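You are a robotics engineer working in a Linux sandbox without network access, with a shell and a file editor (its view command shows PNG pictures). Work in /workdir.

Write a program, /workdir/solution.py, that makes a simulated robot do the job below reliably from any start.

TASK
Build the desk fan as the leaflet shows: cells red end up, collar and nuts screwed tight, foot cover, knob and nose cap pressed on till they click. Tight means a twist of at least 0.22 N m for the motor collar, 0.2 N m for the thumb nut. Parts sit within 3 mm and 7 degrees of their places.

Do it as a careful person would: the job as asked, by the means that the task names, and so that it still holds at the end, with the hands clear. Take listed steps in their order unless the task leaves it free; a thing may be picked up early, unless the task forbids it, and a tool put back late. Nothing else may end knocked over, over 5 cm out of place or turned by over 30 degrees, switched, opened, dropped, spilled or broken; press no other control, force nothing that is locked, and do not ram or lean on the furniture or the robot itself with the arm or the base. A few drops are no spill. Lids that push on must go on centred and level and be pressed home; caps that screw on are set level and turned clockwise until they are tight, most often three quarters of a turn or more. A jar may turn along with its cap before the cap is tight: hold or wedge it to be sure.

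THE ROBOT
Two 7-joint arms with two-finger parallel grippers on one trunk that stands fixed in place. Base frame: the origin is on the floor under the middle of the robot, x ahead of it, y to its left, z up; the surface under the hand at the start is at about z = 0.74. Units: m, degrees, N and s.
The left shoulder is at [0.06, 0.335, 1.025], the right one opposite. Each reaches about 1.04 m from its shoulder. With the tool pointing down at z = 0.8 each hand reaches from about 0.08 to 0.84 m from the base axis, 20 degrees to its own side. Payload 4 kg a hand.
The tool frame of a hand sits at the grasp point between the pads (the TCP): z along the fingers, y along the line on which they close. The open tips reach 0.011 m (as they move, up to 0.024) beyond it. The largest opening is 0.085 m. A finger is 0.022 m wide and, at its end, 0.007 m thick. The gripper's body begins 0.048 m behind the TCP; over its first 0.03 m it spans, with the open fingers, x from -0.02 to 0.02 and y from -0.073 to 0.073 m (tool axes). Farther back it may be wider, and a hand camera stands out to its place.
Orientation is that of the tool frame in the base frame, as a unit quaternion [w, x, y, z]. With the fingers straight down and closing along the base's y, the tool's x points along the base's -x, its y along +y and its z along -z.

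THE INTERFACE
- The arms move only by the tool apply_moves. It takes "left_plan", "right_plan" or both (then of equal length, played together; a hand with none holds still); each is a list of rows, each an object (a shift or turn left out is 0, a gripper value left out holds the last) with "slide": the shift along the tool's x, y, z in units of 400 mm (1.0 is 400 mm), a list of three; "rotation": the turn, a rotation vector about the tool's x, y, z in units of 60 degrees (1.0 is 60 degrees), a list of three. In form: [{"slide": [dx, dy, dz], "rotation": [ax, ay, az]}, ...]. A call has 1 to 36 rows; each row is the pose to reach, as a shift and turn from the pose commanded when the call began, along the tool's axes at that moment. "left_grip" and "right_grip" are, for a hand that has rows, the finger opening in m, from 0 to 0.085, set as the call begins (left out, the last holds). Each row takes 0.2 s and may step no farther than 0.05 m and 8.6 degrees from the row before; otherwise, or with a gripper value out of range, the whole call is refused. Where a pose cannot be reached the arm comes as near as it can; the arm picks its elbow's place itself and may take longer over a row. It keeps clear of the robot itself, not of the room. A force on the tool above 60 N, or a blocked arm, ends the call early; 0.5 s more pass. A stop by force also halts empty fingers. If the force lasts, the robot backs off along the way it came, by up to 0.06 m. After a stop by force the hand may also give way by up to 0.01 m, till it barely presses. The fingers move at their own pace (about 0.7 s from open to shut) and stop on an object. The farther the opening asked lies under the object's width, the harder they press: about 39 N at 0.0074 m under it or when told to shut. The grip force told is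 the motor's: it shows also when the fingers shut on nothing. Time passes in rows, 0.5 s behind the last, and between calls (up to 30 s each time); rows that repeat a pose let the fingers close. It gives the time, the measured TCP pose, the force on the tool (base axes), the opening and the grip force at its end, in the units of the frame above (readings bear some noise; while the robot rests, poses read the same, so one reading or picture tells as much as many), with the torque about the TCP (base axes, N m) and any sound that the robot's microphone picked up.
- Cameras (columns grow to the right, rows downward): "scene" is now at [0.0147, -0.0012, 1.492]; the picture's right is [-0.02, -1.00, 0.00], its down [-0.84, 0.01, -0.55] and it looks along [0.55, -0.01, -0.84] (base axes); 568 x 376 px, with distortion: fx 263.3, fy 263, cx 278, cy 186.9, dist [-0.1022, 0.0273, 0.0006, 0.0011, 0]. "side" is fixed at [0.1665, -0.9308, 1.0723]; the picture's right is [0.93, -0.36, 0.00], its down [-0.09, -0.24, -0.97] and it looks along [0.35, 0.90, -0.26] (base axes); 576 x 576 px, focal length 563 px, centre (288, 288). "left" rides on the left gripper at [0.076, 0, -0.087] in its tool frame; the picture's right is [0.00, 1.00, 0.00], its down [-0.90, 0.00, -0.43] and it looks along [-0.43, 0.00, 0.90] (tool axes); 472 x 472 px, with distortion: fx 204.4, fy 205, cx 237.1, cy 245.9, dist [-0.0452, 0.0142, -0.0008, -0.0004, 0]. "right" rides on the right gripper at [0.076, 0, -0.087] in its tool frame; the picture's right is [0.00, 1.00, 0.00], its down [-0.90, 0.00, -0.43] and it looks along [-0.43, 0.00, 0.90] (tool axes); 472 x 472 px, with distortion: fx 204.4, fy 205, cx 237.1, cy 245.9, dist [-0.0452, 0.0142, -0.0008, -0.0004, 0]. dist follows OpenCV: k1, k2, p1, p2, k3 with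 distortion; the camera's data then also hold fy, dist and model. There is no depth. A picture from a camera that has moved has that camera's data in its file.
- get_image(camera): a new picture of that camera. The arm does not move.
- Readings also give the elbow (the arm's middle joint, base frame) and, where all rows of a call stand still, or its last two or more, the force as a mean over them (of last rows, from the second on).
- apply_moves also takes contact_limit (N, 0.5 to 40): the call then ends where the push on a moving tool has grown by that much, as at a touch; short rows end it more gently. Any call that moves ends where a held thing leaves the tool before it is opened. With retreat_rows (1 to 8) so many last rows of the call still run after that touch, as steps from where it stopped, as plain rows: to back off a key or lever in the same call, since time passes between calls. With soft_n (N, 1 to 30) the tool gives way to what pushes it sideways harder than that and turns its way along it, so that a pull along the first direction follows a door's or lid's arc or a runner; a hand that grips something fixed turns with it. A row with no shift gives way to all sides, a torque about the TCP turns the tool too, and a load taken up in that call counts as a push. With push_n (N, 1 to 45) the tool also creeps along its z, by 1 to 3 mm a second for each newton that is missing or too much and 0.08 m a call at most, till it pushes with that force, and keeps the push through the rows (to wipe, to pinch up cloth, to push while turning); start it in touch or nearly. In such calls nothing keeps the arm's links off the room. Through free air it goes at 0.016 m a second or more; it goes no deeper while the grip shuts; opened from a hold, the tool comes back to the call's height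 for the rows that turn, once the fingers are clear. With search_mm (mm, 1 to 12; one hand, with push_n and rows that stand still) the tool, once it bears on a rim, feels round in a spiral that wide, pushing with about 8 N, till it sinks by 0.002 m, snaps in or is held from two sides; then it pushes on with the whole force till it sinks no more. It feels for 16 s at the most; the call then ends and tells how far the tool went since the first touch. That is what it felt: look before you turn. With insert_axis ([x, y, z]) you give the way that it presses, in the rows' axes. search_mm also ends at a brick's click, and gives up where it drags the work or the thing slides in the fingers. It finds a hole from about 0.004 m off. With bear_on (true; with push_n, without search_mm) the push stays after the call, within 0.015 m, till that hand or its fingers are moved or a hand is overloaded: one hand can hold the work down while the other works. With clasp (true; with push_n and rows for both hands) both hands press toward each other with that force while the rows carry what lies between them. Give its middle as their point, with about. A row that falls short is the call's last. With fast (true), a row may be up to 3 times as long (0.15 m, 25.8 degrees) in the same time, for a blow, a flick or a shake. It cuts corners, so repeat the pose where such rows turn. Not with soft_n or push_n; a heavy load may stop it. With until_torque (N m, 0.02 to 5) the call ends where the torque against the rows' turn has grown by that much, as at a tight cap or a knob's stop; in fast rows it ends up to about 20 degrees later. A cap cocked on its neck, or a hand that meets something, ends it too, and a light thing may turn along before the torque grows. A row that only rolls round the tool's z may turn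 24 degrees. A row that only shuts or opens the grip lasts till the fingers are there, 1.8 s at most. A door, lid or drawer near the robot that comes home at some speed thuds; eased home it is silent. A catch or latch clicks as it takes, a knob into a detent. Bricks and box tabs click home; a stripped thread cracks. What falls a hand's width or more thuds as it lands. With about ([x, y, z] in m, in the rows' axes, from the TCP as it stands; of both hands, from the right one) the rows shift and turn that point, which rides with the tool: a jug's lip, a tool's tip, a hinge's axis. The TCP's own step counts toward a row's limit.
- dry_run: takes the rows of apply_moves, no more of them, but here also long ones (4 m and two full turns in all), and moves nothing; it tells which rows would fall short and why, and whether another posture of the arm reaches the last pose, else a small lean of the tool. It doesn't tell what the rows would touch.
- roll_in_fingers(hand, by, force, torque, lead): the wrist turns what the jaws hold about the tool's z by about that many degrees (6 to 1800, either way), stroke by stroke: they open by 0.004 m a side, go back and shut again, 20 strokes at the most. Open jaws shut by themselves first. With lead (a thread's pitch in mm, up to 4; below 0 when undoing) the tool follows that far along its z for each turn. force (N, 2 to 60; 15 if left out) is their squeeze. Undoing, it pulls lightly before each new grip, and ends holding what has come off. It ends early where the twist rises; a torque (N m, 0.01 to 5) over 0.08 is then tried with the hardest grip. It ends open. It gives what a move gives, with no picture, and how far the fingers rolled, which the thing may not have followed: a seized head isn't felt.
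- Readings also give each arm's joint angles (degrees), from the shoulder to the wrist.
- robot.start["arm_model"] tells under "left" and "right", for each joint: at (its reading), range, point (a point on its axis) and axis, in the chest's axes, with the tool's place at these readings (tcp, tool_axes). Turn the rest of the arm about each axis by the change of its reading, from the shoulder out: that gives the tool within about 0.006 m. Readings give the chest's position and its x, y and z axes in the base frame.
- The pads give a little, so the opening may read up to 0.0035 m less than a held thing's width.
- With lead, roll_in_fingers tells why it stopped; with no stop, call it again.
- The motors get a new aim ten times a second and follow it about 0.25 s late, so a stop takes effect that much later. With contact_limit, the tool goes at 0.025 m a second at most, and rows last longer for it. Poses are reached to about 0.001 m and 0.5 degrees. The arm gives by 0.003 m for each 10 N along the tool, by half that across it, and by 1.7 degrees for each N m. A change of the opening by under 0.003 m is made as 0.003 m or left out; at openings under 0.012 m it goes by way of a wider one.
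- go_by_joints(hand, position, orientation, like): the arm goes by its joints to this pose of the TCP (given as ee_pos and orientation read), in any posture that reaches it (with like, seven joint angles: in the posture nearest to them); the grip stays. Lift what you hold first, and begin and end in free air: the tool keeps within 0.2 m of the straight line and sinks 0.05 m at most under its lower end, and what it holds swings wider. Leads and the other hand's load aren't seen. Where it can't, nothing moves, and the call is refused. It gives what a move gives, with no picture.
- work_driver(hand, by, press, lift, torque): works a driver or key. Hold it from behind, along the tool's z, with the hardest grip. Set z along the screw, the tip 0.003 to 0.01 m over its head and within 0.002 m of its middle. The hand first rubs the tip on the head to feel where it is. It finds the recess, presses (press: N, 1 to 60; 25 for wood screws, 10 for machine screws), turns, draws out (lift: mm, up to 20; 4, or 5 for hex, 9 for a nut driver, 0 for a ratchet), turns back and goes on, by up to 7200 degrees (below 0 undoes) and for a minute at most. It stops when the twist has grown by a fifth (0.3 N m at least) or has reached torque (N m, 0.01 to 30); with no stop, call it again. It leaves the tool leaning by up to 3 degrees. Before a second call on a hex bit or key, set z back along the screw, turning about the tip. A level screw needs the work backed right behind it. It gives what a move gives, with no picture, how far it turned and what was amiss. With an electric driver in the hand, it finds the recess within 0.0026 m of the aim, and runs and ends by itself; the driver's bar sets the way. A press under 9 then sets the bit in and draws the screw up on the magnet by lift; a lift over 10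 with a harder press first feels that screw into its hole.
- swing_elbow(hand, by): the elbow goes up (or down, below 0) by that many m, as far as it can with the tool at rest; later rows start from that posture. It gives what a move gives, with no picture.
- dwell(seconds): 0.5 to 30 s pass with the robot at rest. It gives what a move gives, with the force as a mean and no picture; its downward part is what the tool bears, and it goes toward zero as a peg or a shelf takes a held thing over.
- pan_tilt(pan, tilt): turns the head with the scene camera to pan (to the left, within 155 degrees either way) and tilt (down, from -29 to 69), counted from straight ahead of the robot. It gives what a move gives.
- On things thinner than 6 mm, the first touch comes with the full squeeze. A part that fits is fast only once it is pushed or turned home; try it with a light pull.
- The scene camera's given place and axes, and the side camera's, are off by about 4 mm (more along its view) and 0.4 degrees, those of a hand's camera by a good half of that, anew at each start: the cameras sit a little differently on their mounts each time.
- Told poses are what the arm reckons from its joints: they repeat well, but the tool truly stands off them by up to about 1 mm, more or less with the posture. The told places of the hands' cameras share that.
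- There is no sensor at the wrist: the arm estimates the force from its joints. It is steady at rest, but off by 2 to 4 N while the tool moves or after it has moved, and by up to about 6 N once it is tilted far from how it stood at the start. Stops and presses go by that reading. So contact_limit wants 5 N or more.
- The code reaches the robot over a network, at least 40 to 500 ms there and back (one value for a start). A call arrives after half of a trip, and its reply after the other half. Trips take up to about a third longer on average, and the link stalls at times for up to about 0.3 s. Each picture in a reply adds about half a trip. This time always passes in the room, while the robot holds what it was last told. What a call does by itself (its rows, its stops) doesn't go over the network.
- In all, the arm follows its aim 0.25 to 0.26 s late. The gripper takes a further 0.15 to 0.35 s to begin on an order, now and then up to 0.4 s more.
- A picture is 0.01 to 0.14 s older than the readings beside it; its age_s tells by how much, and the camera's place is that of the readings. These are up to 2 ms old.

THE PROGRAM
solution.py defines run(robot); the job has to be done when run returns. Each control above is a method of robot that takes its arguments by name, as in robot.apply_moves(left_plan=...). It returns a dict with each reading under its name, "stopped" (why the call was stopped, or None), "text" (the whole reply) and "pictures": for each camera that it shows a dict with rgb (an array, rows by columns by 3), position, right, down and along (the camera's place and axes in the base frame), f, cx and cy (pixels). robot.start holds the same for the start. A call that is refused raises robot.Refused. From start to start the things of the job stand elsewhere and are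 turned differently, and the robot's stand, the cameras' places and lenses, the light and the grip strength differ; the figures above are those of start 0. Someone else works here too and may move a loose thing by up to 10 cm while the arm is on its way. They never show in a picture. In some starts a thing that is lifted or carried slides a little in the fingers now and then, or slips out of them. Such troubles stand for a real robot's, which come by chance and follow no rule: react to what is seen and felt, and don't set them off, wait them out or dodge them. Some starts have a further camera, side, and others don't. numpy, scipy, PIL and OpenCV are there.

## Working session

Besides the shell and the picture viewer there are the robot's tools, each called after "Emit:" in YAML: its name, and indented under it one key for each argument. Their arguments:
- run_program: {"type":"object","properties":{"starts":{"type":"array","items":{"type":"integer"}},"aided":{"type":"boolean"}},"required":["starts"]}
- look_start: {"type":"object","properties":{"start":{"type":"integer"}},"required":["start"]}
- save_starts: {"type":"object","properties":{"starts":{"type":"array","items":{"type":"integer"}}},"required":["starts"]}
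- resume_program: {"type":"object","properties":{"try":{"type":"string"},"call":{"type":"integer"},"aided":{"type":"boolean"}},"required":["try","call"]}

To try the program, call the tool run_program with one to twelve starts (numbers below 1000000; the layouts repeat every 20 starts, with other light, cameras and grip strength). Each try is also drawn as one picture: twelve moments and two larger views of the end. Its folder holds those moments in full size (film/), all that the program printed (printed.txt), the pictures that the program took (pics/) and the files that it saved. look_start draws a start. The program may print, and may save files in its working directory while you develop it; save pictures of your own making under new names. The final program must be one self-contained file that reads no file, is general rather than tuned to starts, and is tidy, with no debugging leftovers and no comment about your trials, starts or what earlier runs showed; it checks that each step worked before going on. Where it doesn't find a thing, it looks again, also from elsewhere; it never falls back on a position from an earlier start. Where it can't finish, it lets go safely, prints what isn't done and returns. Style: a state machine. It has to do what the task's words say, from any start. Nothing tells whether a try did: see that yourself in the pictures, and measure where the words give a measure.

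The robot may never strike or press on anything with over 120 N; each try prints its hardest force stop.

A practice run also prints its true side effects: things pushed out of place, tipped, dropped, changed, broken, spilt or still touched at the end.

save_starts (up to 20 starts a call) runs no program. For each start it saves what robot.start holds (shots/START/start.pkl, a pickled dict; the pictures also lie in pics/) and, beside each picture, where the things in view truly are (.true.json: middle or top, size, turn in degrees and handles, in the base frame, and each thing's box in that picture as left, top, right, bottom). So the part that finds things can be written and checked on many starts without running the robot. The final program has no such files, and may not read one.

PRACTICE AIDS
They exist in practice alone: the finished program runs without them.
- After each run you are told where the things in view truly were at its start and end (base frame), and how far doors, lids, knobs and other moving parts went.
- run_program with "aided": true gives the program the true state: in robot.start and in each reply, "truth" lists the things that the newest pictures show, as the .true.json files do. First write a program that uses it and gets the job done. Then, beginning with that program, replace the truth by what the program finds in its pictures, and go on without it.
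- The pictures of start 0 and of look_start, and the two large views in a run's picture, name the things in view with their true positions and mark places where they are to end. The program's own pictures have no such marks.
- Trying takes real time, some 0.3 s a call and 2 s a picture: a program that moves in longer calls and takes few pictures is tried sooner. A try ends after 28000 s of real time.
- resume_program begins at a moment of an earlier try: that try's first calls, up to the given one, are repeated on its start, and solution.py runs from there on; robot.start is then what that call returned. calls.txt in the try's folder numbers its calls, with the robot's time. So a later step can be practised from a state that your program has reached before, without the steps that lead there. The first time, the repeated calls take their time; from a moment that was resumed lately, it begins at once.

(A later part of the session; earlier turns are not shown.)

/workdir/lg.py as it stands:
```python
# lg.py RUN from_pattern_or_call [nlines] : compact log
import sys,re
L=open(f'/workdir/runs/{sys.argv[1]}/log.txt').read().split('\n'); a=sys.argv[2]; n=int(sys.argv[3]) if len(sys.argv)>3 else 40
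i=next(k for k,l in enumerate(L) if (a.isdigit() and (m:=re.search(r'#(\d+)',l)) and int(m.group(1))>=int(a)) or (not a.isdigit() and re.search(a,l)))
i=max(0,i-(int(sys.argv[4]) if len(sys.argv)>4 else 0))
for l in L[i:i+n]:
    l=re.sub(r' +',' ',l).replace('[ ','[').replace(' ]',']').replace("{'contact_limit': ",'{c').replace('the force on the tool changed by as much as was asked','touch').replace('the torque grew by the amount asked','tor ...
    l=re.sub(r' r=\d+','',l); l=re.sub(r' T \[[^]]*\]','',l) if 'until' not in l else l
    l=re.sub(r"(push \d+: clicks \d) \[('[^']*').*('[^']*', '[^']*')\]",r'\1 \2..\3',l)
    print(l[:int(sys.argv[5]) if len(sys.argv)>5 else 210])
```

```bash
cd /workdir; python lg.py 021_start16 'LOOK drum' 75
```

```text
LOOK drum #306 t=613 
 locate drum [687.2 8.2 738.6] t0.1 y89 c0.88 e0.77 n1292 h0 m0.68 TRUTH d=[-0.8 -0.8 -1.4] tilt 0 yaw -91.0 z [0.74, 0.796]
MAKE_PLAN drum #311 t=624 
 plan 1.0s left seat 0 cost 1.1 w5 tip [71.6 13. 40.4] | lean 15 tw 41 op 19 fall 0.0 c 0.3 [687.2 8.2 738.6] t0.1 y89 | lean 15 tw 58 op 19 fall 0.0 c 0.7 [660.9 -189.3 757.5] t0.0 y90
PICK drum #311 t=624 
 still True [687. 8.2 738.5] t0.0 y89 c0.86 e0.65 n538 h0 m0.56 TRUTH d=[-1. -0.8 -1.5] tilt 0 yaw -91.0 z [0.74, 0.796]
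 #314 6 {c8} [669.8 78.4 802.6] w 0.0183 F [-1.0, 0.7, 0.8] 
 load [-2.7 -1.9 18.5] [-1.1 0.8 2.1] w 0.0037 [0.2 366.] TRUTH d=[-6.4 -0.8 -1.5] tilt 0 yaw -88.0 z [0.74, 0.797]
CARRY drum #317 t=634 
 load [-2.7 -2.1 18.3] [-0.9 1. 2.4] w 0.0037 [0.28 370.] TRUTH d=[-6.5 -0.4 -1.9] tilt 1 yaw -85.0 z [0.852, 0.91]
 base [659.5 -189.6 739.9] -0.4 [0.45 489.]
INSERT drum #319 t=638 
 #321 23 {c6} [640.6 -122.6 901.] w 0.0037 F [0.6, 0.5, -0.2] row 4: touch
 #322 2 {'push_n': 8, 'search_mm': 4} [637.8 -125.7 878.8] w 0.0037 F [-0.6, 0.8, 3.3] row 2: it sank and bears again, or is held from two sides the left tool went since the first touch: [-0.0032, -0.0032, -0.0
 #324 16 {c6} [637.8 -125.7 878.9] w 0.0037 F [-2.8, 0.5, 2.0] row 3: touch
 #325 2 {'push_n': 20, 'search_mm': 4} [636. -122.5 877.8] w 0.0037 F [-1.6, 1.8, 13.0] the left tool went since the first touch: [-0.0021, 0.0033, -0.001]
 #327 16 {c6} [634.9 -122.5 877.] w 0.0037 F [-0.1, 1.5, -0.7] row 3: touch
BACK_OFF drum #327 t=672 gap 55.2
CARRY drum #328 t=673 
 load [-1.9 -1.8 18.2] [-0.8 1.5 2.7] w 0.0037 [0.24 370.] TRUTH d=[-7.1 -0.4 -1.8] tilt 1 yaw -84.0 z [0.848, 0.91]
 base [658.4 -189.2 740.] -0.05 [0.45 482.]
INSERT drum #330 t=675 
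 #332 23 {c6} [637.7 -121.3 900.8] w 0.0037 F [-0.8, 0.2, 0.7] row 4: touch
 #333 2 {'push_n': 8, 'search_mm': 4} [638.3 -117.2 820.6] w 0.0037 F [0.9, 0.2, -0.9] the left tool went since the first touch: [0.0006, 0.0045, -0.0802]
 #335 2 {c6} [638.3 -117.1 820.6] w 0.0037 F [1.0, -0.2, -0.5] 
RELEASE drum #335 t=690 gap -1.0
CHECK drum #336 t=692 
>> The drum is in its place.
 check choose [659.5 -188.2 756.4] t1.5 y91 c0.72 e0.22 n1213 h0 m0.14 off [0.9 0.3 -1.1] TRUTH d=[-6.6 -5.2 -0.5] tilt 0 yaw -84.0 z [0.758, 0.814]
LOOK front guard #341 t=699 
 locate front guard [557.9 194.1 738.6] t0.2 y77 c0.99 e0.82 n1300 h0 m0.80 TRUTH d=[-1.1 0.1 -1.4] tilt 0 yaw -12.0 z [0.74, 0.754]
MAKE_PLAN front guard #345 t=706 
 plan 0.2s left seat 0 cost 2.1 w36 tip [-5. 0. 10.4] | lean 30 tw 4 op 50 fall 0.0 c 0.8 [557.9 194.1 738.6] t0.2 y167 | lean 30 tw 50 op 50 fall 0.0 c 0.9 [658.4 -189.2 813.7] t0.0 y180
PICK front guard #345 t=706 
 still True [557.8 194.2 738.4] t0.2 y167 c0.99 e0.62 n392 h0 m0.61 TRUTH d=[-1.2 0.3 -1.6] tilt 0 yaw -12.0 z [0.74, 0.754]
 #348 4 {c8} [551.6 195.4 768.6] w 0.0505 F [0.2, -1.1, 1.8] 
 load [-6.3 -0.3 21.5] [0.2 0.1 0.1] w 0.036 [0.82 380.] TRUTH d=[-1.4 0.5 -1.6] tilt 0 yaw -12.0 z [0.74, 0.754]
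CARRY front guard #351 t=714 
 load [-5.8 -0.5 21.8] [0.2 0.2 0.1] w 0.036 [0.72 381.] TRUTH d=[-0.7 -0.1 -2.2] tilt 0 yaw 0.0 z [0.853, 0.868]
 base [657.2 -189. 740.] -0.42 [0.32 377.]
INSERT front guard #353 t=720 
 #355 9 {c6} [651.5 -189.8 843.] w 0.036 F [2.7, -0.4, 1.7] row 9: touch
RELEASE front guard #355 t=725 gap -1.5
CHECK front guard #356 t=726 
>> The front guard is in its place.
 check choose [657.6 -190.2 812.6] t0.1 y180 c0.78 e0.78 n1246 h0 m0.52 off [0.4 -1.2 -1.1] TRUTH d=[-1.8 1. -0.3] tilt 0 yaw 0.0 z [0.814, 0.828]
LOOK bush #361 t=733 
 locate bush [564.6 -433.9 743.8] t0.0 y0 c0.79 e0.67 n122 h0 m0.53 TRUTH d=[0.6 0.1 -0.6] tilt 0 yaw -92.0 z [0.744, 0.752]
MAKE_PLAN bush #367 t=746 
 plan 0.3s right seat 0 cost 0.2 w16 tip [0. 0. 2.5] | lean 0 tw 26 op 30 fall 0.0 c 0.0 [564.6 -433.9 743.8] t0.0 y-165 | lean 0 tw -6 op 30 fall 0.0 c 0.0 [598. -128.9 817.] t0.0 y-165
PICK bush #367 t=746 
 still True [564.7 -434. 743.8] t0.1 y-165 c0.74 e0.71 n66 h0 m0.52 TRUTH d=[0.7 0. -0.6] tilt 0 yaw -92.0 z [0.744, 0.752]
 #370 4 {c8} [564.2 -433.9 769.6] w 0.0304 F [-1.4, 0.7, -0.6] 
 load [0.5 -0.3 22.] [-0.1 0. -0.3] w 0.0139 [0.65 46.] TRUTH d=[-0.4 0.6 -0.6] tilt 0 yaw -105.0 z [0.744, 0.752]
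CARRY bush #373 t=754 
 load [0.1 -0.3 22.] [-0.1 0. -0.3] w 0.0139 [0.56 46.] TRUTH d=[-0.5 -0.2 -0.5] tilt 0 yaw -105.0 z [0.851, 0.859]
 base [658.3 -189.6 739.2] -0.33 [0.57 1318.]
INSERT bush #375 t=759 
 #377 8 {c6} [599.2 -130.1 842.8] w 0.0139 F [-1.2, 0.3, 4.2] 
RELEASE bush #377 t=762 gap 0.6
CHECK bush #378 t=764 
>> The bush is in its place.
 check choose [599.4 -129.8 818.2] t1.4 y-165 c0.77 e0.68 n110 h0 m0.44 off [0.4 -0.2 2.] TRUTH d=[-0. 0.4 -1.2] tilt 0 yaw -105.0 z [0.817, 0.825]
LOOK bush #383 t=770 
 locate bush [557.1 -501.3 744.1] t0.0 y0 c0.77 e0.73 n122 h0 m0.57 TRUTH d=[0.1 0.7 -0.3] tilt 0 yaw -96.0 z [0.744, 0.752]
MAKE_PLAN bush #387 t=776 
 plan 0.4s right seat 1 cost 0.3 w16 tip [0. 0. 2.5] | lean 0 tw -12 op 30 fall 0.0 c 0.0 [557.1 -501.3 744.1] t0.0 y150 | lean 0 tw -3 op 30 fall 0.0 c 0.1 [718.3 -130.3 816.2] t0.0 y-165
PICK bush #387 t=776 
 still True [557.2 -501.2 744.1] t0.0 y150 c0.75 e0.71 n66 h0 m0.53 TRUTH d=[0.2 0.8 -0.3] tilt 0 yaw -96.0 z [0.744, 0.752]
 #390 4 {c8} [557. -501.4 770.1] w 0.0304 F [0.4, 1.1, -1.3] 
 load [0.3 -0.4 22.] [0.4 0.1 0.1] w 0.0139 [0.54 47.] TRUTH d=[0.4 -0.2 -0.3] tilt 0 yaw -91.0 z [0.744, 0.752]
CARRY bush #393 t=784 
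 load [0.1 -0.3 22.] [0.4 0.1 0.1] w 0.0139 [0.69 46.] TRUTH d=[0.6 -0.5 -0.3] tilt 1 yaw -46.0 z [0.849, 0.857]
 base [658.5 -189.3 738.9] -0.15 [0.43 662.]
INSERT bush #395 t=790 
```

```bash
cd /workdir; python lg.py 021_start1 'LOOK drum' 70 0 200
```

```text
LOOK drum #291 t=632 
 locate drum [623.4 116. 738.6] t0.1 y82 c0.88 e0.80 n1261 h0 m0.69 TRUTH d=[-0.6 -1. -1.4] tilt 0 yaw -97.0 z [0.74, 0.796]
MAKE_PLAN drum #296 t=644 
 plan 0.5s left seat 0 cost 0.0 w5 tip [70. -18.8 34.] | lean 0 tw -8 op 19 fall 0.0 c 0.0 [623.4 116. 738.6] t0.1 y82 | lean 0 tw 17 op 19 fall 0.0 c 0.0 [611.3 -88.8 756.7] t0.0 y90
PICK drum #296 t=644 
 still True [623.4 116.1 738.6] t0.1 y82 c0.87 e0.73 n596 h0 m0.63 TRUTH d=[-0.7 -1. -1.4] tilt 0 yaw -97.0 z [0.74, 0.796]
 #299 7 {c8} [651.6 183.1 797.1] w 0.0192 F [0.0, 0.2, 1.6] 
 load [-1.2 1.3 12.6] [0.1 -0.6 0.5] w 0.0044 [0.37 421.] TRUTH d=[0.1 -2.5 -1.4] tilt 0 yaw -99.0 z [0.74, 0.796]
CARRY drum #302 t=654 
 load [-0.9 1.1 12.2] [0.4 -0.4 0.9] w 0.0044 [0.38 422.] TRUTH d=[0.8 -2.6 -1.2] tilt 1 yaw -92.0 z [0.851, 0.91]
 base [610.1 -89.9 739.3] -0.06 [0.58 716.]
INSERT drum #304 t=658 
 #306 23 {c6} [629.7 -19.4 815.6] w 0.0044 F [0.7, -0.2, 1.2] row 23: touch
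RELEASE drum #306 t=666 gap 0.7
CHECK drum #307 t=667 
>> The drum is in its place.
 check choose [610. -89.5 756.6] t0.2 y90 c0.86 e0.78 n1233 h0 m0.56 off [-0. 0.4 -0.1] TRUTH d=[-0.9 -0.9 -1.2] tilt 0 yaw -90.0 z [0.758, 0.814]
LOOK front guard #312 t=674 
 locate front guard [516.6 304. 738.4] t0.1 y3 c0.97 e0.79 n1243 h0 m0.76 TRUTH d=[-0.4 -1. -1.6] tilt 0 yaw 3.0 z [0.74, 0.754]
MAKE_PLAN front guard #316 t=682 
 plan 0.1s left seat 0 cost 0.3 w36 tip [0. 0. 5.3] | lean 0 tw 6 op 50 fall 0.0 c 0.0 [516.6 304. 738.4] t0.1 y-177 | lean 0 tw 38 op 50 fall 0.0 c 0.3 [610.1 -89.9 813.] t0.0 y180
PICK front guard #316 t=682 
 still True [516.4 304. 738.5] t0.1 y-177 c0.97 e0.75 n515 h0 m0.72 TRUTH d=[-0.6 -1. -1.5] tilt 0 yaw 3.0 z [0.74, 0.754]
 #319 4 {c8} [516.5 304.2 766.7] w 0.0503 F [-0.4, 0.0, 1.5] 
 load [-0.4 0.8 19.6] [0.4 0.1 -0.2] w 0.0359 [0.75 441.] TRUTH d=[-0.6 -0.8 -1.4] tilt 0 yaw 3.0 z [0.74, 0.754]
CARRY front guard #322 t=691 
 #323 26 {} [532.2 237.2 802.7] w 0.0 F [0.4, 0.3, 0.8] row 5: the held thing left the tool
DROPPED front guard #323 t=692 
>> The front guard has slipped out of the fingers.
BACK_OFF front guard #323 t=692 
LOOK front guard #324 t=694 
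 search front guard 1.0s: [518.9 293.1 738.6] t0.1 y3 c0.96 e0.75 n2720 h0 m0.71
 locate front guard [518.9 293.1 738.6] t0.1 y3 c0.96 e0.75 n2720 h0 m0.71 TRUTH d=[-0.1 -0.9 -1.4] tilt 0 yaw 3.0 z [0.74, 0.754]
LOOK front guard #332 t=705 
 search front guard 0.7s: [518.8 292.9 738.7] t0.0 y3 c0.97 e0.77 n2622 h0 m0.74
 locate front guard [518.8 292.9 738.6] t0.0 y3 c0.97 e0.77 n2623 h0 m0.74 TRUTH d=[-0.2 -1.1 -1.4] tilt 0 yaw 3.0 z [0.74, 0.754]
MAKE_PLAN front guard #340 t=717 
 plan 0.1s left seat 0 cost 0.3 w36 tip [0. 0. 5.3] | lean 0 tw 8 op 50 fall 0.0 c 0.0 [518.8 292.9 738.6] t0.0 y-177 | lean 0 tw 38 op 50 fall 0.0 c 0.3 [610.1 -89.9 813.] t0.0 y180
PICK front guard #340 t=717 
 still True [518.8 292.9 738.6] t0.0 y-177 c0.97 e0.80 n516 h0 m0.78 TRUTH d=[-0.2 -1.1 -1.4] tilt 0 yaw 3.0 z [0.74, 0.754]
 #343 4 {c8} [519. 293.3 767.1] w 0.0503 F [0.5, 0.0, 1.3] 
 load [-0.7 0.6 19.9] [-0. -0.1 -0.2] w 0.0359 [0.76 445.] TRUTH d=[-1.1 -1.2 -1.5] tilt 0 yaw 3.0 z [0.74, 0.754]
CARRY front guard #346 t=727 
 load [-0.3 0.5 19.8] [0. 0. -0.1] w 0.0359 [0.67 443.] TRUTH d=[-1.1 -1.1 -1.1] tilt 0 yaw 0.0 z [0.852, 0.866]
 base [610.1 -89.6 739.2] -0.22 [0.51 727.]
INSERT front guard #348 t=733 
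 #350 9 {c6} [610.6 -89.5 841.4] w 0.0359 F [0.0, 0.3, 4.7] 
RELEASE front guard #350 t=738 gap -0.3
CHECK front guard #351 t=739 
>> The front guard is in its place.
 check choose [610.6 -90.3 812.5] t0.1 y180 c0.95 e0.73 n1257 h0 m0.59 off [0.6 -0.7 -0.4] TRUTH d=[-0.9 -0.6 -1.1] tilt 0 yaw 0.0 z [0.814, 0.828]
LOOK bush #356 t=746 
 locate bush [502.7 -372.4 743.3] t0.0 y0 c0.82 e0.69 n128 h0 m0.56 TRUTH d=[0.7 0.6 -1.1] tilt 0 yaw -87.0 z [0.744, 0.752]
MAKE_PLAN bush #361 t=758 
 plan 0.3s right seat 0 cost 0.2 w16 tip [0. 0. 2.5] | lean 0 tw 5 op 30 fall 0.0 c 0.0 [502.7 -372.4 743.3] t0.0 y-180 | lean 0 tw -2 op 30 fall 0.0 c 0.0 [550.6 -29.7 816.2] t0.0 y-150
PICK bush #361 t=758 
 still True [502.8 -372.5 743.] t0.0 y180 c0.77 e0.61 n66 h0 m0.47 TRUTH d=[0.8 0.5 -1.4] tilt 0 yaw -87.0 z [0.744, 0.752]
 #364 4 {c8} [503.1 -373. 769.4] w 0.03 F [-1.9, 1.8, -1.0] 
 load [-0.2 -0.1 22.6] [0.4 0.1 -0.2] w 0.0159 [0.56 64.] TRUTH d=[0.8 -0.3 -1.4] tilt 0 yaw -87.0 z [0.744, 0.752]
CARRY bush #367 t=766 
 load [-0.3 -0.1 22.6] [0.4 0.1 -0.2] w 0.0159 [0.56 64.] TRUTH d=[0.6 0.4 -1.5] tilt 0 yaw -58.0 z [0.85, 0.858]
 base [611.2 -88.8 738.9] -0.24 [0.54 1286.]
INSERT bush #369 t=772 
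 #371 8 {c6} [552.2 -28.9 842.1] w 0.0159 F [-0.8, 0.1, 3.8] 
RELEASE bush #371 t=776 gap -0.4
CHECK bush #372 t=778 
>> The bush is in its place.
 check choose [552.2 -28.8 817.3] t2.0 y-150 c0.78 e0.76 n112 h0 m0.50 off [0.3 -0. 1.4] TRUTH d=[0.8 0.2 -1.5] tilt 0 yaw -57.0 z [0.817, 0.825]
LOOK bush #377 t=784 
 locate bush [501.4 -308.6 743.4] t0.0 y0 c0.83 e0.67 n131 h0 m0.55 TRUTH d=[0.4 0.4 -1.] tilt 0 yaw -89.0 z [0.744, 0.752]
```

```bash
cd /workdir; grep -n -A400 'LOOK thumb nut' runs/021_start1/log.txt | grep -E 'SCREW|RELEASE|twist|check|>>|plan' | cut -c1-170 | head -60
```

```text
330-   plan 0.5s right seat 0 cost 0.1 w25 tip [0.  0.  4.2] | lean 0 tw -4 op 39 fall 0.0 c 0.0 [ 433.8 -307.6  743.9] t0.0 y-180 | lean 0 tw -2 op 39 fall 0.0 c 0.0 [55
340-SCREW thumb nut #455 t=911 r=1298 gap 5.3
342-   twist 0.31 gap 0.5
343-   twist 0.34 gap 0.2
344-RELEASE thumb nut #491 t=1074 r=1889 gap 0.2
346->> The thumb nut is in its place.
347-   check choose [551.5 -29.5 824.8] t0.5 y90 c0.73 e0.62 n169 h0 m0.39 off [-0.3 -0.3  1. ] TRUTH d=[ 0.7  0.9 -1.1] tilt 0 yaw -101.0 z [0.825, 0.838]
351-   plan 0.4s right seat 1 cost 0.0 w25 tip [0. 0. 3.] | lean 0 tw 1 op 39 fall 0.0 c 0.0 [ 432.4 -439.3  744. ] t0.0 y165 | lean 0 tw 4 op 39 fall 0.0 c 0.0 [671.1 -2
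363-SCREW thumb nut #514 t=1114 r=1949 gap 5.1
365-   twist 0.28 gap -0.1
366-   twist 0.23 gap 0.1
368-   twist 0.45 gap 0.2
369-   twist 0.02 gap -0.1
371-   twist 0.30 gap -0.4
372-   twist 0.08 gap -0.3
373-   twist 0.24 gap -0.2
375-   twist 0.26 gap -0.4
376-   twist 0.28 gap -2.5
377-   twist 0.04 gap 0.1
378-   twist 0.37 gap -2.2
380-   twist 0.25 gap -0.9
382-   twist 0.34 gap -0.9
383-   twist -0.07 gap -1.0
385-   twist 0.30 gap -2.6
386-   twist 0.08 gap -2.8
388-   twist 0.26 gap -2.8
390-   twist 0.18 gap -2.8
392-   twist 0.33 gap -3.3
393-   twist 0.05 gap -3.3
395-   twist 0.25 gap -3.7
397-   twist 0.33 gap -3.0
398-   twist -0.05 gap -3.2
400-   twist 0.27 gap -3.6
401-RELEASE thumb nut #705 t=1558 r=3745 gap -3.6
403-   check look [669.6 -29.5 825.1] t1.4 y179 c0.75 e0.60 n169 h0 m0.38 off [-2.1  0.2  1.1] TRUTH d=[121.5   0.3  -1. ] tilt 0 yaw -100.0 z [0.825, 0.838]
407-   plan 0.5s right seat 1 cost 0.1 w25 tip [0. 0. 3.] | lean 0 tw 3 op 39 fall 0.0 c 0.0 [669.7 -29.2 824.2] t0.0 y-151 | lean 0 tw 3 op 39 fall 0.0 c 0.0 [671.5 -29.
412-SCREW thumb nut #721 t=1580 r=3771 gap 0.3
414-   twist 0.43 gap 0.1
415-   twist 0.10 gap 0.4
416-   twist 0.31 gap -0.1
417-   twist 0.35 gap -0.1
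418-RELEASE thumb nut #748 t=1621 r=3934 gap -0.1
420->> The thumb nut is in its place.
421-   check choose [670.6 -29.4 824.4] t1.4 y-46 c0.76 e0.61 n170 h0 m0.39 off [-1.1  0.3  0.4] TRUTH d=[120.5   0.3  -1. ] tilt 0 yaw -100.0 z [0.825, 0.838]
425-   plan 0.5s right seat 2 cost 0.0 w25 tip [0. 0. 3.] | lean 0 tw -5 op 39 fall 0.0 c 0.0 [ 429.9 -511.   743.6] t0.0 y150 | lean 0 tw -3 op 39 fall 0.0 c 0.0 [ 670.3
435-SCREW thumb nut #769 t=1660 r=3980 gap 5.5
436-   twist 0.12 gap 3.0
437-   twist 0.34 gap 0.8
438-   twist 0.45 gap 0.1
439-RELEASE thumb nut #814 t=1829 r=4600 gap 0.1
441->> The thumb nut is in its place.
442-   check choose [ 670.8 -148.6  824.7] t1.2 y-60 c0.77 e0.59 n168 h0 m0.38 off [-0.3  0.2  1.3] TRUTH d=[ 119.9 -118.7   -1.5] tilt 0 yaw -99.0 z [0.825, 0.838]
446-   plan 0.6s right seat 3 cost 0.1 w25 tip [0.  0.  4.2] | lean 0 tw 6 op 39 fall 0.0 c 0.0 [ 430.  -374.5  744.1] t0.0 y-180 | lean 0 tw -6 op 39 fall 0.0 c 0.0 [ 55
456-SCREW thumb nut #835 t=1864 r=4642 gap 6.2
458-   twist 0.18 gap 0.9
460-   twist 0.30 gap 0.6
461-   twist -0.07 gap 0.4
463-   twist 0.24 gap -0.3
465-   twist 0.19 gap -0.4
467-   twist 0.45 gap -0.8
```

```bash
cd /workdir; sed -n '363,400p' runs/021_start1/log.txt | cut -c1-200; sed -n '1,3p' runs/021_start1/calls.txt; awk '$1>=545 && $1<=600' runs/021_start1/calls.txt | cut -c1-200 | head -30
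```

```text
SCREW thumb nut #514 t=1114 r=1949 gap 5.1
      #539 32 {'until_torque': 0.5} [670.1 -29.5 850.6] w 0.0248 F [0.1, 0.9, 0.2] T [-0.1, 0.29, -0.19]  row 28: the torque grew by the amount asked
   twist 0.28 gap -0.1
   twist 0.23 gap 0.1
      #554 32 {'until_torque': 0.5} [671.9 -30.2 850.8] w 0.0233 F [-3.2, -0.1, -0.1] T [-0.14, 0.01, -0.4]  row 3: the torque grew by the amount asked
   twist 0.45 gap 0.2
   twist 0.02 gap -0.1
      #566 26 {'until_torque': 0.5} [670.7 -31.  850.5] w 0.0237 F [-1.3, -0.2, 0.5] T [-0.15, -0.09, -0.24]  row 3: the torque grew by the amount asked
   twist 0.30 gap -0.4
   twist 0.08 gap -0.3
   twist 0.24 gap -0.2
      #587 32 {'until_torque': 0.5} [671.1 -31.5 850.4] w 0.0237 F [-3.6, -0.4, -0.5] T [-0.23, -0.22, -0.08]  row 5: the torque grew by the amount asked
   twist 0.26 gap -0.4
   twist 0.28 gap -2.5
   twist 0.04 gap 0.1
   twist 0.37 gap -2.2
      #617 2 {'until_torque': 0.5} [672.3 -31.4 850. ] w 0.0248 F [0.3, 2.0, -2.3] T [-0.24, 0.24, -0.29]  row 2: the torque grew by the amount asked
   twist 0.25 gap -0.9
      #623 29 {'until_torque': 0.5} [670.9 -31.9 849.8] w 0.0237 F [-0.6, 1.5, -0.7] T [-0.17, 0.01, -0.11]  row 4: the torque grew by the amount asked
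   twist 0.34 gap -0.9
   twist -0.07 gap -1.0
      #638 32 {'until_torque': 0.5} [669.1 -27.1 848.4] w 0.0241 F [-2.9, 1.0, -1.4] T [-0.16, -0.01, 0.0]  row 30: the torque grew by the amount asked
   twist 0.30 gap -2.6
   twist 0.08 gap -2.8
      #653 32 {'until_torque': 0.5} [673.8 -31.2 848.3] w 0.0237 F [0.8, 1.6, -2.5] T [-0.24, 0.37, -0.24]  row 2: the torque grew by the amount asked
   twist 0.26 gap -2.8
      #662 32 {'until_torque': 0.5} [674.  -32.7 848.1] w 0.0237 F [-0.4, 1.1, -2.4] T [-0.4, 0.22, -0.28]  row 3: the torque grew by the amount asked
   twist 0.18 gap -2.8
      #668 29 {'until_torque': 0.5} [668.  -28.7 847.5] w 0.0233 F [-1.7, 0.0, -2.3] T [-0.12, 0.04, -0.03]  row 22: the torque grew by the amount asked
   twist 0.33 gap -3.3
   twist 0.05 gap -3.3
      #680 4 {'until_torque': 0.5} [669.7 -27.3 847. ] w 0.0237 F [-0.5, 2.9, -1.6] T [-0.44, 0.15, -0.13]  row 3: the torque grew by the amount asked
   twist 0.25 gap -3.7
      #688 32 {'until_torque': 0.5} [673.3 -31.5 848. ] w 0.0233 F [-0.2, 1.8, -2.4] T [-0.35, 0.22, -0.22]  row 4: the torque grew by the amount asked
   twist 0.33 gap -3.0
   twist -0.05 gap -3.2
      #700 25 {'until_torque': 0.5} [667.9 -29.9 847.4] w 0.0237 F [-3.2, 0.6, -0.2] T [-0.36, -0.18, -0.19]  row 14: the torque grew by the amount asked
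   twist 0.27 gap -3.6
1 6.4 s go_by_joints
2 16.1 s go_by_joints
3 17.4 s pan_tilt
545 1263.6 s apply_moves
546 1264.8 s apply_moves
547 1265.9 s apply_moves
548 1267.1 s apply_moves
549 1268.2 s apply_moves
550 1269.3 s apply_moves
551 1277.5 s apply_moves
552 1278.6 s apply_moves
553 1280.2 s apply_moves
554 1281.4 s apply_moves
555 1282.5 s apply_moves
556 1283.6 s apply_moves
557 1284.7 s apply_moves
558 1285.9 s apply_moves
559 1287.0 s apply_moves
560 1288.1 s apply_moves
561 1289.3 s apply_moves
562 1290.5 s apply_moves
563 1291.6 s apply_moves
564 1292.8 s apply_moves
565 1293.9 s apply_moves
566 1295.2 s apply_moves
567 1296.4 s apply_moves
568 1297.5 s apply_moves
569 1298.6 s apply_moves
570 1299.7 s apply_moves
571 1300.8 s apply_moves
572 1301.9 s apply_moves
573 1303.1 s apply_moves
574 1304.2 s apply_moves
```

```bash
cd /workdir; grep -l roll_in runs/*/calls.txt
```

```text
runs/004_start0/calls.txt
runs/006_start0/calls.txt
```

```bash
cd /workdir; sed -n '467,1093p' runs/021_start1/log.txt | grep -vE 'twist|until_t' | cut -c1-190 | head -50
```

```text
RELEASE thumb nut #1010 t=2299 r=6541 gap -3.9
CHECK thumb nut #1011 t=2300 r=6549 
   check look [ 551.5 -148.1  824.2] t0.7 y75 c0.75 e0.51 n169 h0 m0.32 off [-0.2  0.3  0.5] TRUTH d=[   0.7 -118.5   -1.3] tilt 0 yaw -100.0 z [0.825, 0.838]
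LOOK thumb nut #1016 t=2310 r=6560 
   locate thumb nut [ 551.4 -148.4  824. ] t0.0 y75 c0.74 e0.62 n151 h0 m0.46 TRUTH d=[   0.4 -118.4   -1. ] tilt 0 yaw -100.0 z [0.825, 0.838]
MAKE_PLAN thumb nut #1020 t=2316 r=6565 
   plan 0.4s right seat 3 cost 0.1 w25 tip [0.  0.  4.2] | lean 0 tw -6 op 39 fall 0.0 c 0.0 [ 551.4 -148.4  824. ] t0.0 y-165 | lean 0 tw -6 op 39 fall 0.0 c 0.0 [ 551.7 -148.5  823.7] t0.0
PICK thumb nut #1020 t=2316 r=6565 
   still True [ 551.3 -148.5  824.2] t0.0 y-165 c0.60 e0.43 n85 h0 m0.26 TRUTH d=[   0.3 -118.5   -0.8] tilt 0 yaw -100.0 z [0.825, 0.838]
      #1023 4 {'contact_limit': 8} [ 551.4 -148.4  851.7] w 0.0389 F [-1.2, 1.6, 1.7] T [-0.3, -0.01, -0.05]  
   load [-0.3 -0.5 20. ] [ 0.2 -0.2  0.1] w 0.0244 [ 0.48 75.  ] TRUTH d=[   0.4 -118.7   -0.8] tilt 0 yaw -100.0 z [0.825, 0.838]
SCREW thumb nut #1025 t=2324 r=6575 gap 0.6
RELEASE thumb nut #1284 t=2858 r=9104 gap -0.9
CHECK thumb nut #1285 t=2860 r=9110 
   check look [ 551.2 -148.4  824.2] t0.3 y75 c0.74 e0.53 n168 h0 m0.33 off [-0.5  0.1  0.5] TRUTH d=[   0.7 -118.5   -1.3] tilt 0 yaw -99.0 z [0.825, 0.838]
LOOK thumb nut #1290 t=2869 r=9118 
   search thumb nut 1.0s: 
   locate thumb nut [ 551.3 -148.4  823.9] t0.0 y75 c0.73 e0.57 n151 h0 m0.42 TRUTH d=[   0.2 -118.4   -1.1] tilt 0 yaw -99.0 z [0.825, 0.838]
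MAKE_PLAN thumb nut #1294 t=2875 r=9124 
   plan 0.5s right seat 3 cost 0.1 w25 tip [0.  0.  4.2] | lean 0 tw -6 op 39 fall 0.0 c 0.0 [ 551.3 -148.4  823.9] t0.0 y-165 | lean 0 tw -6 op 39 fall 0.0 c 0.0 [ 551.7 -148.5  823.7] t0.0
PICK thumb nut #1294 t=2875 r=9125 
   still True [ 551.1 -148.5  824.1] t0.1 y-165 c0.62 e0.48 n85 h0 m0.30 TRUTH d=[   0.1 -118.5   -0.9] tilt 0 yaw -99.0 z [0.825, 0.838]
      #1297 4 {'contact_limit': 8} [ 551.  -149.1  852.2] w 0.0389 F [-1.8, 0.7, -0.3] T [-0.17, -0.04, -0.05]  
   load [ 0.1 -0.5 20.4] [-0.2 -0.1 -0.3] w 0.0241 [ 0.46 75.  ] TRUTH d=[   0.2 -118.9   -0.9] tilt 0 yaw -99.0 z [0.825, 0.838]
SCREW thumb nut #1299 t=2883 r=9135 gap 0.4
RELEASE thumb nut #1528 t=3391 r=11336 gap -4.2
CHECK thumb nut #1529 t=3393 r=11343 
   check look [ 551.4 -148.2  823.7] t0.5 y75 c0.75 e0.53 n167 h0 m0.34 off [-0.3  0.2  0.1] TRUTH d=[   0.7 -118.5   -1.3] tilt 0 yaw -99.0 z [0.825, 0.838]
LOOK thumb nut #1534 t=3402 r=11353 
   locate thumb nut [ 551.2 -148.3  824.1] t0.0 y75 c0.75 e0.60 n150 h0 m0.45 TRUTH d=[   0.1 -118.3   -0.9] tilt 0 yaw -99.0 z [0.825, 0.838]
MAKE_PLAN thumb nut #1538 t=3408 r=11358 
   plan 0.5s right seat 3 cost 0.1 w25 tip [0.  0.  4.2] | lean 0 tw -6 op 39 fall 0.0 c 0.0 [ 551.2 -148.3  824.1] t0.0 y-165 | lean 0 tw -6 op 39 fall 0.0 c 0.0 [ 551.7 -148.5  823.7] t0.0
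PICK thumb nut #1538 t=3408 r=11359 
   still True [ 551.  -148.5  824.4] t0.0 y-165 c0.61 e0.39 n85 h0 m0.24 TRUTH d=[   0.  -118.5   -0.6] tilt 0 yaw -99.0 z [0.825, 0.838]
      #1541 4 {'contact_limit': 8} [ 551.  -148.1  852.3] w 0.0389 F [2.0, -0.4, -0.1] T [0.18, 0.35, -0.24]  
   load [-0.2 -0.3 20.4] [ 0.1  0.1 -0.2] w 0.0237 [ 0.46 74.  ] TRUTH d=[   0.2 -119.    -0.7] tilt 0 yaw -99.0 z [0.825, 0.838]
SCREW thumb nut #1543 t=3415 r=11370 gap 0.7
RELEASE thumb nut #1789 t=3941 r=13667 gap -5.2
CHECK thumb nut #1790 t=3942 r=13674 
   check look [ 551.4 -148.6  824. ] t0.4 y60 c0.76 e0.55 n167 h0 m0.35 off [-0.4 -0.1  0.3] TRUTH d=[   0.7 -118.5   -1.3] tilt 0 yaw -98.0 z [0.825, 0.838]
LOOK thumb nut #1795 t=3952 r=13685 
   locate thumb nut [ 551.3 -148.4  824.3] t0.0 y60 c0.75 e0.59 n152 h0 m0.45 TRUTH d=[   0.3 -118.4   -0.7] tilt 0 yaw -98.0 z [0.825, 0.838]
MAKE_PLAN thumb nut #1799 t=3958 r=13691 
   plan 0.6s right seat 3 cost 0.1 w25 tip [0.  0.  4.2] | lean 0 tw -6 op 39 fall 0.0 c 0.0 [ 551.3 -148.4  824.3] t0.0 y-165 | lean 0 tw -6 op 39 fall 0.0 c 0.0 [ 551.7 -148.5  823.7] t0.0
PICK thumb nut #1799 t=3958 r=13691 
   still True [ 551.2 -148.5  824.5] t0.0 y-165 c0.64 e0.51 n85 h0 m0.32 TRUTH d=[   0.1 -118.5   -0.5] tilt 0 yaw -98.0 z [0.825, 0.838]
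      #1802 4 {'contact_limit': 8} [ 551.5 -148.6  852.1] w 0.0392 F [-0.3, 1.6, -1.1] T [-0.18, 0.02, -0.41]  
   load [-0.1 -0.6 20.1] [-0.  -0.2 -0.3] w 0.0248 [ 0.5 78. ] TRUTH d=[   0.6 -118.5   -0.5] tilt 0 yaw -98.0 z [0.825, 0.838]
SCREW thumb nut #1804 t=3966 r=13702 gap 0.9
RELEASE thumb nut #2039 t=4473 r=15961 gap -3.4
```

```bash
cd /workdir; python lg.py 021_start11 'LOOK drum' 26 0 190; echo ...; python lg.py 021_start11 'LOOK thumb' 100 0 170 | grep -v 'twist' | head -60
```

```text
LOOK drum #301 t=627 
 locate drum [709.5 207.7 738.6] t0.1 y4 c0.89 e0.76 n1248 h0 m0.67 TRUTH d=[0.5 -0.3 -1.4] tilt 0 yaw -85.0 z [0.74, 0.796]
MAKE_PLAN drum #306 t=638 
 plan 0.4s left seat 0 cost 0.0 w5 tip [70. -18.8 34.] | lean 0 tw -6 op 19 fall 0.0 c 0.0 [709.5 207.7 738.6] t0.1 y94 | lean 0 tw 7 op 19 fall 0.0 c 0.0 [659.9 10.5 758.1] t0.0 y90
PICK drum #306 t=638 
 still True [709.4 207.5 738.9] t0.3 y94 c0.89 e0.70 n582 h0 m0.61 TRUTH d=[0.3 -0.4 -1.1] tilt 0 yaw -85.0 z [0.74, 0.796]
 #309 7 {c8} [723.5 278.5 796.3] w 0.0192 F [0.8, -0.2, 2.0] 
 load [-1.5 -0.3 11.8] [0. -0.2 0.8] w 0.0047 [0.65 370.] TRUTH d=[0.4 -0.2 -1.1] tilt 0 yaw -87.0 z [0.74, 0.796]
CARRY drum #312 t=648 
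 load [-0.9 -0.8 11.6] [0.2 -0.1 1.2] w 0.0047 [0.66 371.] TRUTH d=[0.2 -0.1 -0.8] tilt 0 yaw -91.0 z [0.853, 0.91]
 base [660.6 9.7 740.2] -0.42 [0.63 659.]
INSERT drum #314 t=652 
 #316 23 {c6} [680.4 78.3 814.8] w 0.0047 F [-0.1, 0.5, 3.3] 
RELEASE drum #316 t=659 gap -0.4
CHECK drum #317 t=661 
>> The drum is in its place.
 check choose [660.8 9.2 756.8] t0.6 y90 c0.87 e0.75 n1207 h0 m0.55 off [0.4 -0.6 -0.9] TRUTH d=[0.6 0.7 -0.3] tilt 0 yaw -90.0 z [0.758, 0.814]
LOOK front guard #322 t=667 
 locate front guard [596.7 381.7 738.3] t0.2 y89 c0.99 e0.86 n1297 h0 m0.84 TRUTH d=[0.7 0.7 -1.7] tilt 0 yaw -91.0 z [0.74, 0.754]
MAKE_PLAN front guard #326 t=674 
 plan 0.1s left seat 0 cost 0.1 w36 tip [0. 0. 5.3] | lean 0 tw -6 op 50 fall 0.0 c 0.0 [596.7 381.7 738.3] t0.2 y179 | lean 0 tw 28 op 50 fall 0.0 c 0.1 [660.6 9.7 813.9] t0.0 y180
PICK front guard #326 t=674 
 still True [596.6 381.7 738.4] t0.1 y179 c0.99 e0.77 n512 h0 m0.76 TRUTH d=[0.6 0.7 -1.6] tilt 0 yaw -91.0 z [0.74, 0.754]
 #329 4 {c8} [596.8 382.1 766.4] w 0.0503 F [-0.1, -0.5, 1.0] 
 load [-0.2 -0.1 19.] [-0. -0.2 -0.2] w 0.0359 [0.74 446.] TRUTH d=[0.7 0.3 -1.5] tilt 0 yaw -91.0 z [0.74, 0.754]
CARRY front guard #332 t=683 
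...
LOOK thumb nut #427 t=839 
 locate thumb nut [501.4 -212.1 744.5] t0.0 y0 c0.85 e0.54 n159 h0 m0.46 TRUTH d=[-11.6 -65.1 0.5] tilt 0 yaw -92.0 z [0.744, 0.757]
MAKE_PLAN thumb nut #431 t=845 
 plan 0.5s right seat 0 cost 0.1 w25 tip [0. 0. 4.2] | lean 0 tw -1 op 39 fall 0.0 c 0.0 [501.4 -212.1 744.5] t0.0 y-165 | lean 0 tw -7 op 39 fall 0.0 c 0.0 [600.2 70.8 8
PICK thumb nut #431 t=845 
 still True [501.3 -212. 744.7] t0.0 y-165 c0.86 e0.58 n85 h0 m0.50 TRUTH d=[-11.7 -65. 0.7] tilt 0 yaw -92.0 z [0.744, 0.757]
 #434 4 {c8} [500.9 -211.9 773.2] w 0.0388 F [-1.1, 2.1, 1.2] 
 load [0.4 -0.3 20.6] [-0.1 -0.1 0.3] w 0.0232 [0.4 66.] TRUTH d=[-11.8 -64.5 0.7] tilt 0 yaw -92.0 z [0.744, 0.757]
CARRY thumb nut #437 t=853 
 load [0.3 -0.5 20.7] [-0.1 -0. 0.3] w 0.0232 [0.43 72.] TRUTH d=[86.7 218. 108.5] tilt 0 yaw -92.0 z [0.744, 0.757]
 base [658.9 10.7 740.1] -0.6 [0.56 1345.]
INSERT thumb nut #439 t=858 
 #441 6 {c6} [599.8 69.5 859.] w 0.0232 F [0.6, 2.3, 2.3] row 5: touch
SCREW thumb nut #441 t=861 gap 5.3
 #475 2 {'until_torque': 0.5} [600.7 69.8 854.] w 0.0232 F [-2.8, 0.4, -1.3] T [-0.42, -0.1, -0.2] row 2: torque
RELEASE thumb nut #480 t=1025 gap 0.2
CHECK thumb nut #481 t=1026 
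>> The thumb nut is in its place.
 check choose [600.9 70.1 824.9] t2.3 y-31 c0.76 e0.63 n169 h0 m0.41 off [0.8 -0.7 -0.1] TRUTH d=[86.9 218. 81.1] tilt 0 yaw -92.0 z [0.744, 0.757]
LOOK thumb nut #486 t=1035 
 locate thumb nut [485.3 -347.5 744.5] t0.0 y-0 c0.87 e0.60 n159 h0 m0.53 TRUTH d=[-27.7 -200.5 0.5] tilt 0 yaw -92.0 z [0.744, 0.757]
MAKE_PLAN thumb nut #490 t=1042 
 plan 0.9s right seat 1 cost 2.0 w25 tip [-6. 0. 6.4] | lean 22 tw 2 op 39 fall 0.0 c 0.4 [485.3 -347.5 744.5] t0.0 y180 | lean 22 tw -3 op 39 fall 0.0 c 1.5 [719.3 69.8 
PICK thumb nut #490 t=1042 
 still True [485.2 -347.3 744.8] t0.0 y180 c0.85 e0.56 n89 h0 m0.47 TRUTH d=[-27.8 -200.3 0.8] tilt 0 yaw -92.0 z [0.744, 0.757]
 #493 4 {c8} [483.2 -347.3 773.3] w 0.0388 F [-0.2, 2.5, -0.4] 
 load [-5.8 -0.5 19.7] [-0.2 -0. 0.1] w 0.0249 [0.54 88.] TRUTH d=[-27.7 -199.6 0.8] tilt 0 yaw -92.0 z [0.744, 0.757]
CARRY thumb nut #496 t=1050 
 load [-5.6 -0.6 19.8] [-0.3 -0.1 0.1] w 0.0249 [0.61 87.] TRUTH d=[205.7 217.9 107.8] tilt 0 yaw -92.0 z [0.744, 0.757]
 base [659.6 10.9 740.2] -0.57 [0.61 217.]
INSERT thumb nut #498 t=1056 
 #500 6 {c6} [718.1 67.6 858.9] w 0.0249 F [-1.9, 1.9, 0.8] row 6: touch
SCREW thumb nut #500 t=1060 gap 5.2
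 #581 24 {'until_torque': 0.5} [715.6 68.8 854.2] w 0.0236 F [1.3, 1.8, 0.3] T [-0.36, 0.04, -0.06] row 24: torque
 #600 24 {'until_torque': 0.5} [719.3 65.2 853.7] w 0.0232 F [0.5, 3.0, 0.1] T [-0.48, 0.04, -0.16] row 3: torque
 #618 24 {'until_torque': 0.5} [719.1 64.8 853.8] w 0.0236 F [-0.1, 2.0, 1.6] T [-0.44, 0.04, 0.16] row 5: torque
 #636 24 {'until_torque': 0.5} [718.8 65.6 853.8] w 0.0236 F [0.2, 1.5, -1.0] T [-0.2, -0.23, -0.09] row 6: torque
 #651 24 {'until_torque': 0.5} [718.3 65.7 853.7] w 0.0236 F [-0.6, 2.0, -0.6] T [-0.52, -0.18, 0.03] row 7: torque
 #660 24 {'until_torque': 0.5} [718.8 66.4 853.6] w 0.0236 F [0.7, 0.4, -0.6] T [-0.19, 0.13, -0.02] row 8: torque
 #675 24 {'until_torque': 0.5} [718.5 67.6 853.6] w 0.0236 F [-0.2, 1.2, 0.9] T [-0.35, -0.06, -0.21] row 9: torque
 #692 24 {'until_torque': 0.5} [717.9 67.7 853.4] w 0.0232 F [-1.4, 1.0, 1.4] T [-0.4, -0.01, -0.16] row 10: torque
 #706 24 {'until_torque': 0.5} [718.6 68.9 853.2] w 0.0243 F [0.0, 3.9, -1.2] T [-0.48, -0.25, -0.34] row 13: torque
 #728 24 {'until_torque': 0.5} [719.1 68. 853.7] w 0.0236 F [-0.5, 1.9, -0.1] T [-0.19, 0.17, -0.18] row 2: torque
 #737 24 {'until_torque': 0.5} [718.7 67.3 853.5] w 0.0236 F [-0.4, 3.5, 1.6] T [-0.71, 0.0, 0.04] row 3: torque
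 #755 24 {'until_torque': 0.5} [719.3 67.3 853.6] w 0.0236 F [-1.2, -0.2, 1.4] T [-0.35, -0.06, -0.1] row 3: torque
 #770 24 {'until_torque': 0.5} [718.9 67.6 853.] w 0.0236 F [2.1, 1.4, -0.6] T [-0.25, 0.31, 0.01] row 4: torque
RELEASE thumb nut #785 t=1856 gap -0.6
CHECK thumb nut #786 t=1857 
 check look [719.3 70.2 824.8] t1.9 y179 c0.78 e0.66 n168 h0 m0.44 off [-0.9 0.2 -0.4] TRUTH d=[206.9 217. 81.2] tilt 0 yaw -92.0 z [0.744, 0.757]
LOOK thumb nut #791 t=1864 
 locate thumb nut [718.7 69.8 825.2] t0.0 y179 c0.76 e0.66 n151 h0 m0.50 TRUTH d=[205.7 216.8 81.2] tilt 0 yaw -92.0 z [0.744, 0.757]
MAKE_PLAN thumb nut #795 t=1870 
 plan 0.7s right seat 1 cost 1.9 w25 tip [-6.5 0. 5.2] | lean 22 tw -3 op 39 fall 0.0 c 0.4 [718.7 69.8 825.2] t0.0 y-151 | lean 22 tw -2 op 39 fall 0.0 c 1.5 [719.9 70. 
PICK thumb nut #795 t=1870 
 still True [718.7 69.9 825.2] t0.0 y-151 c0.72 e0.61 n85 h0 m0.44 TRUTH d=[205.7 216.9 81.2] tilt 0 yaw -92.0 z [0.744, 0.757]
 #798 5 {c8} [716.9 69.6 851.1] w 0.0395 F [0.1, 1.9, -0.4] 
 load [-5.5 -0.5 18.1] [0.1 -0. 0.1] w 0.0236 [0.54 78.] TRUTH d=[205.2 217.6 81.2] tilt 0 yaw -92.0 z [0.744, 0.757]
SCREW thumb nut #800 t=1878 gap -0.1
 #804 24 {'until_torque': 0.5} [719.6 69.4 851.6] w 0.0232 F [0.9, 2.9, -0.1] T [-0.3, 0.34, -0.07] row 5: torque
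 #813 24 {'until_torque': 0.5} [721.2 72.1 852.2] w 0.0243 F [2.1, 2.6, 0.0] T [-0.14, 0.07, -0.06] row 7: torque
```

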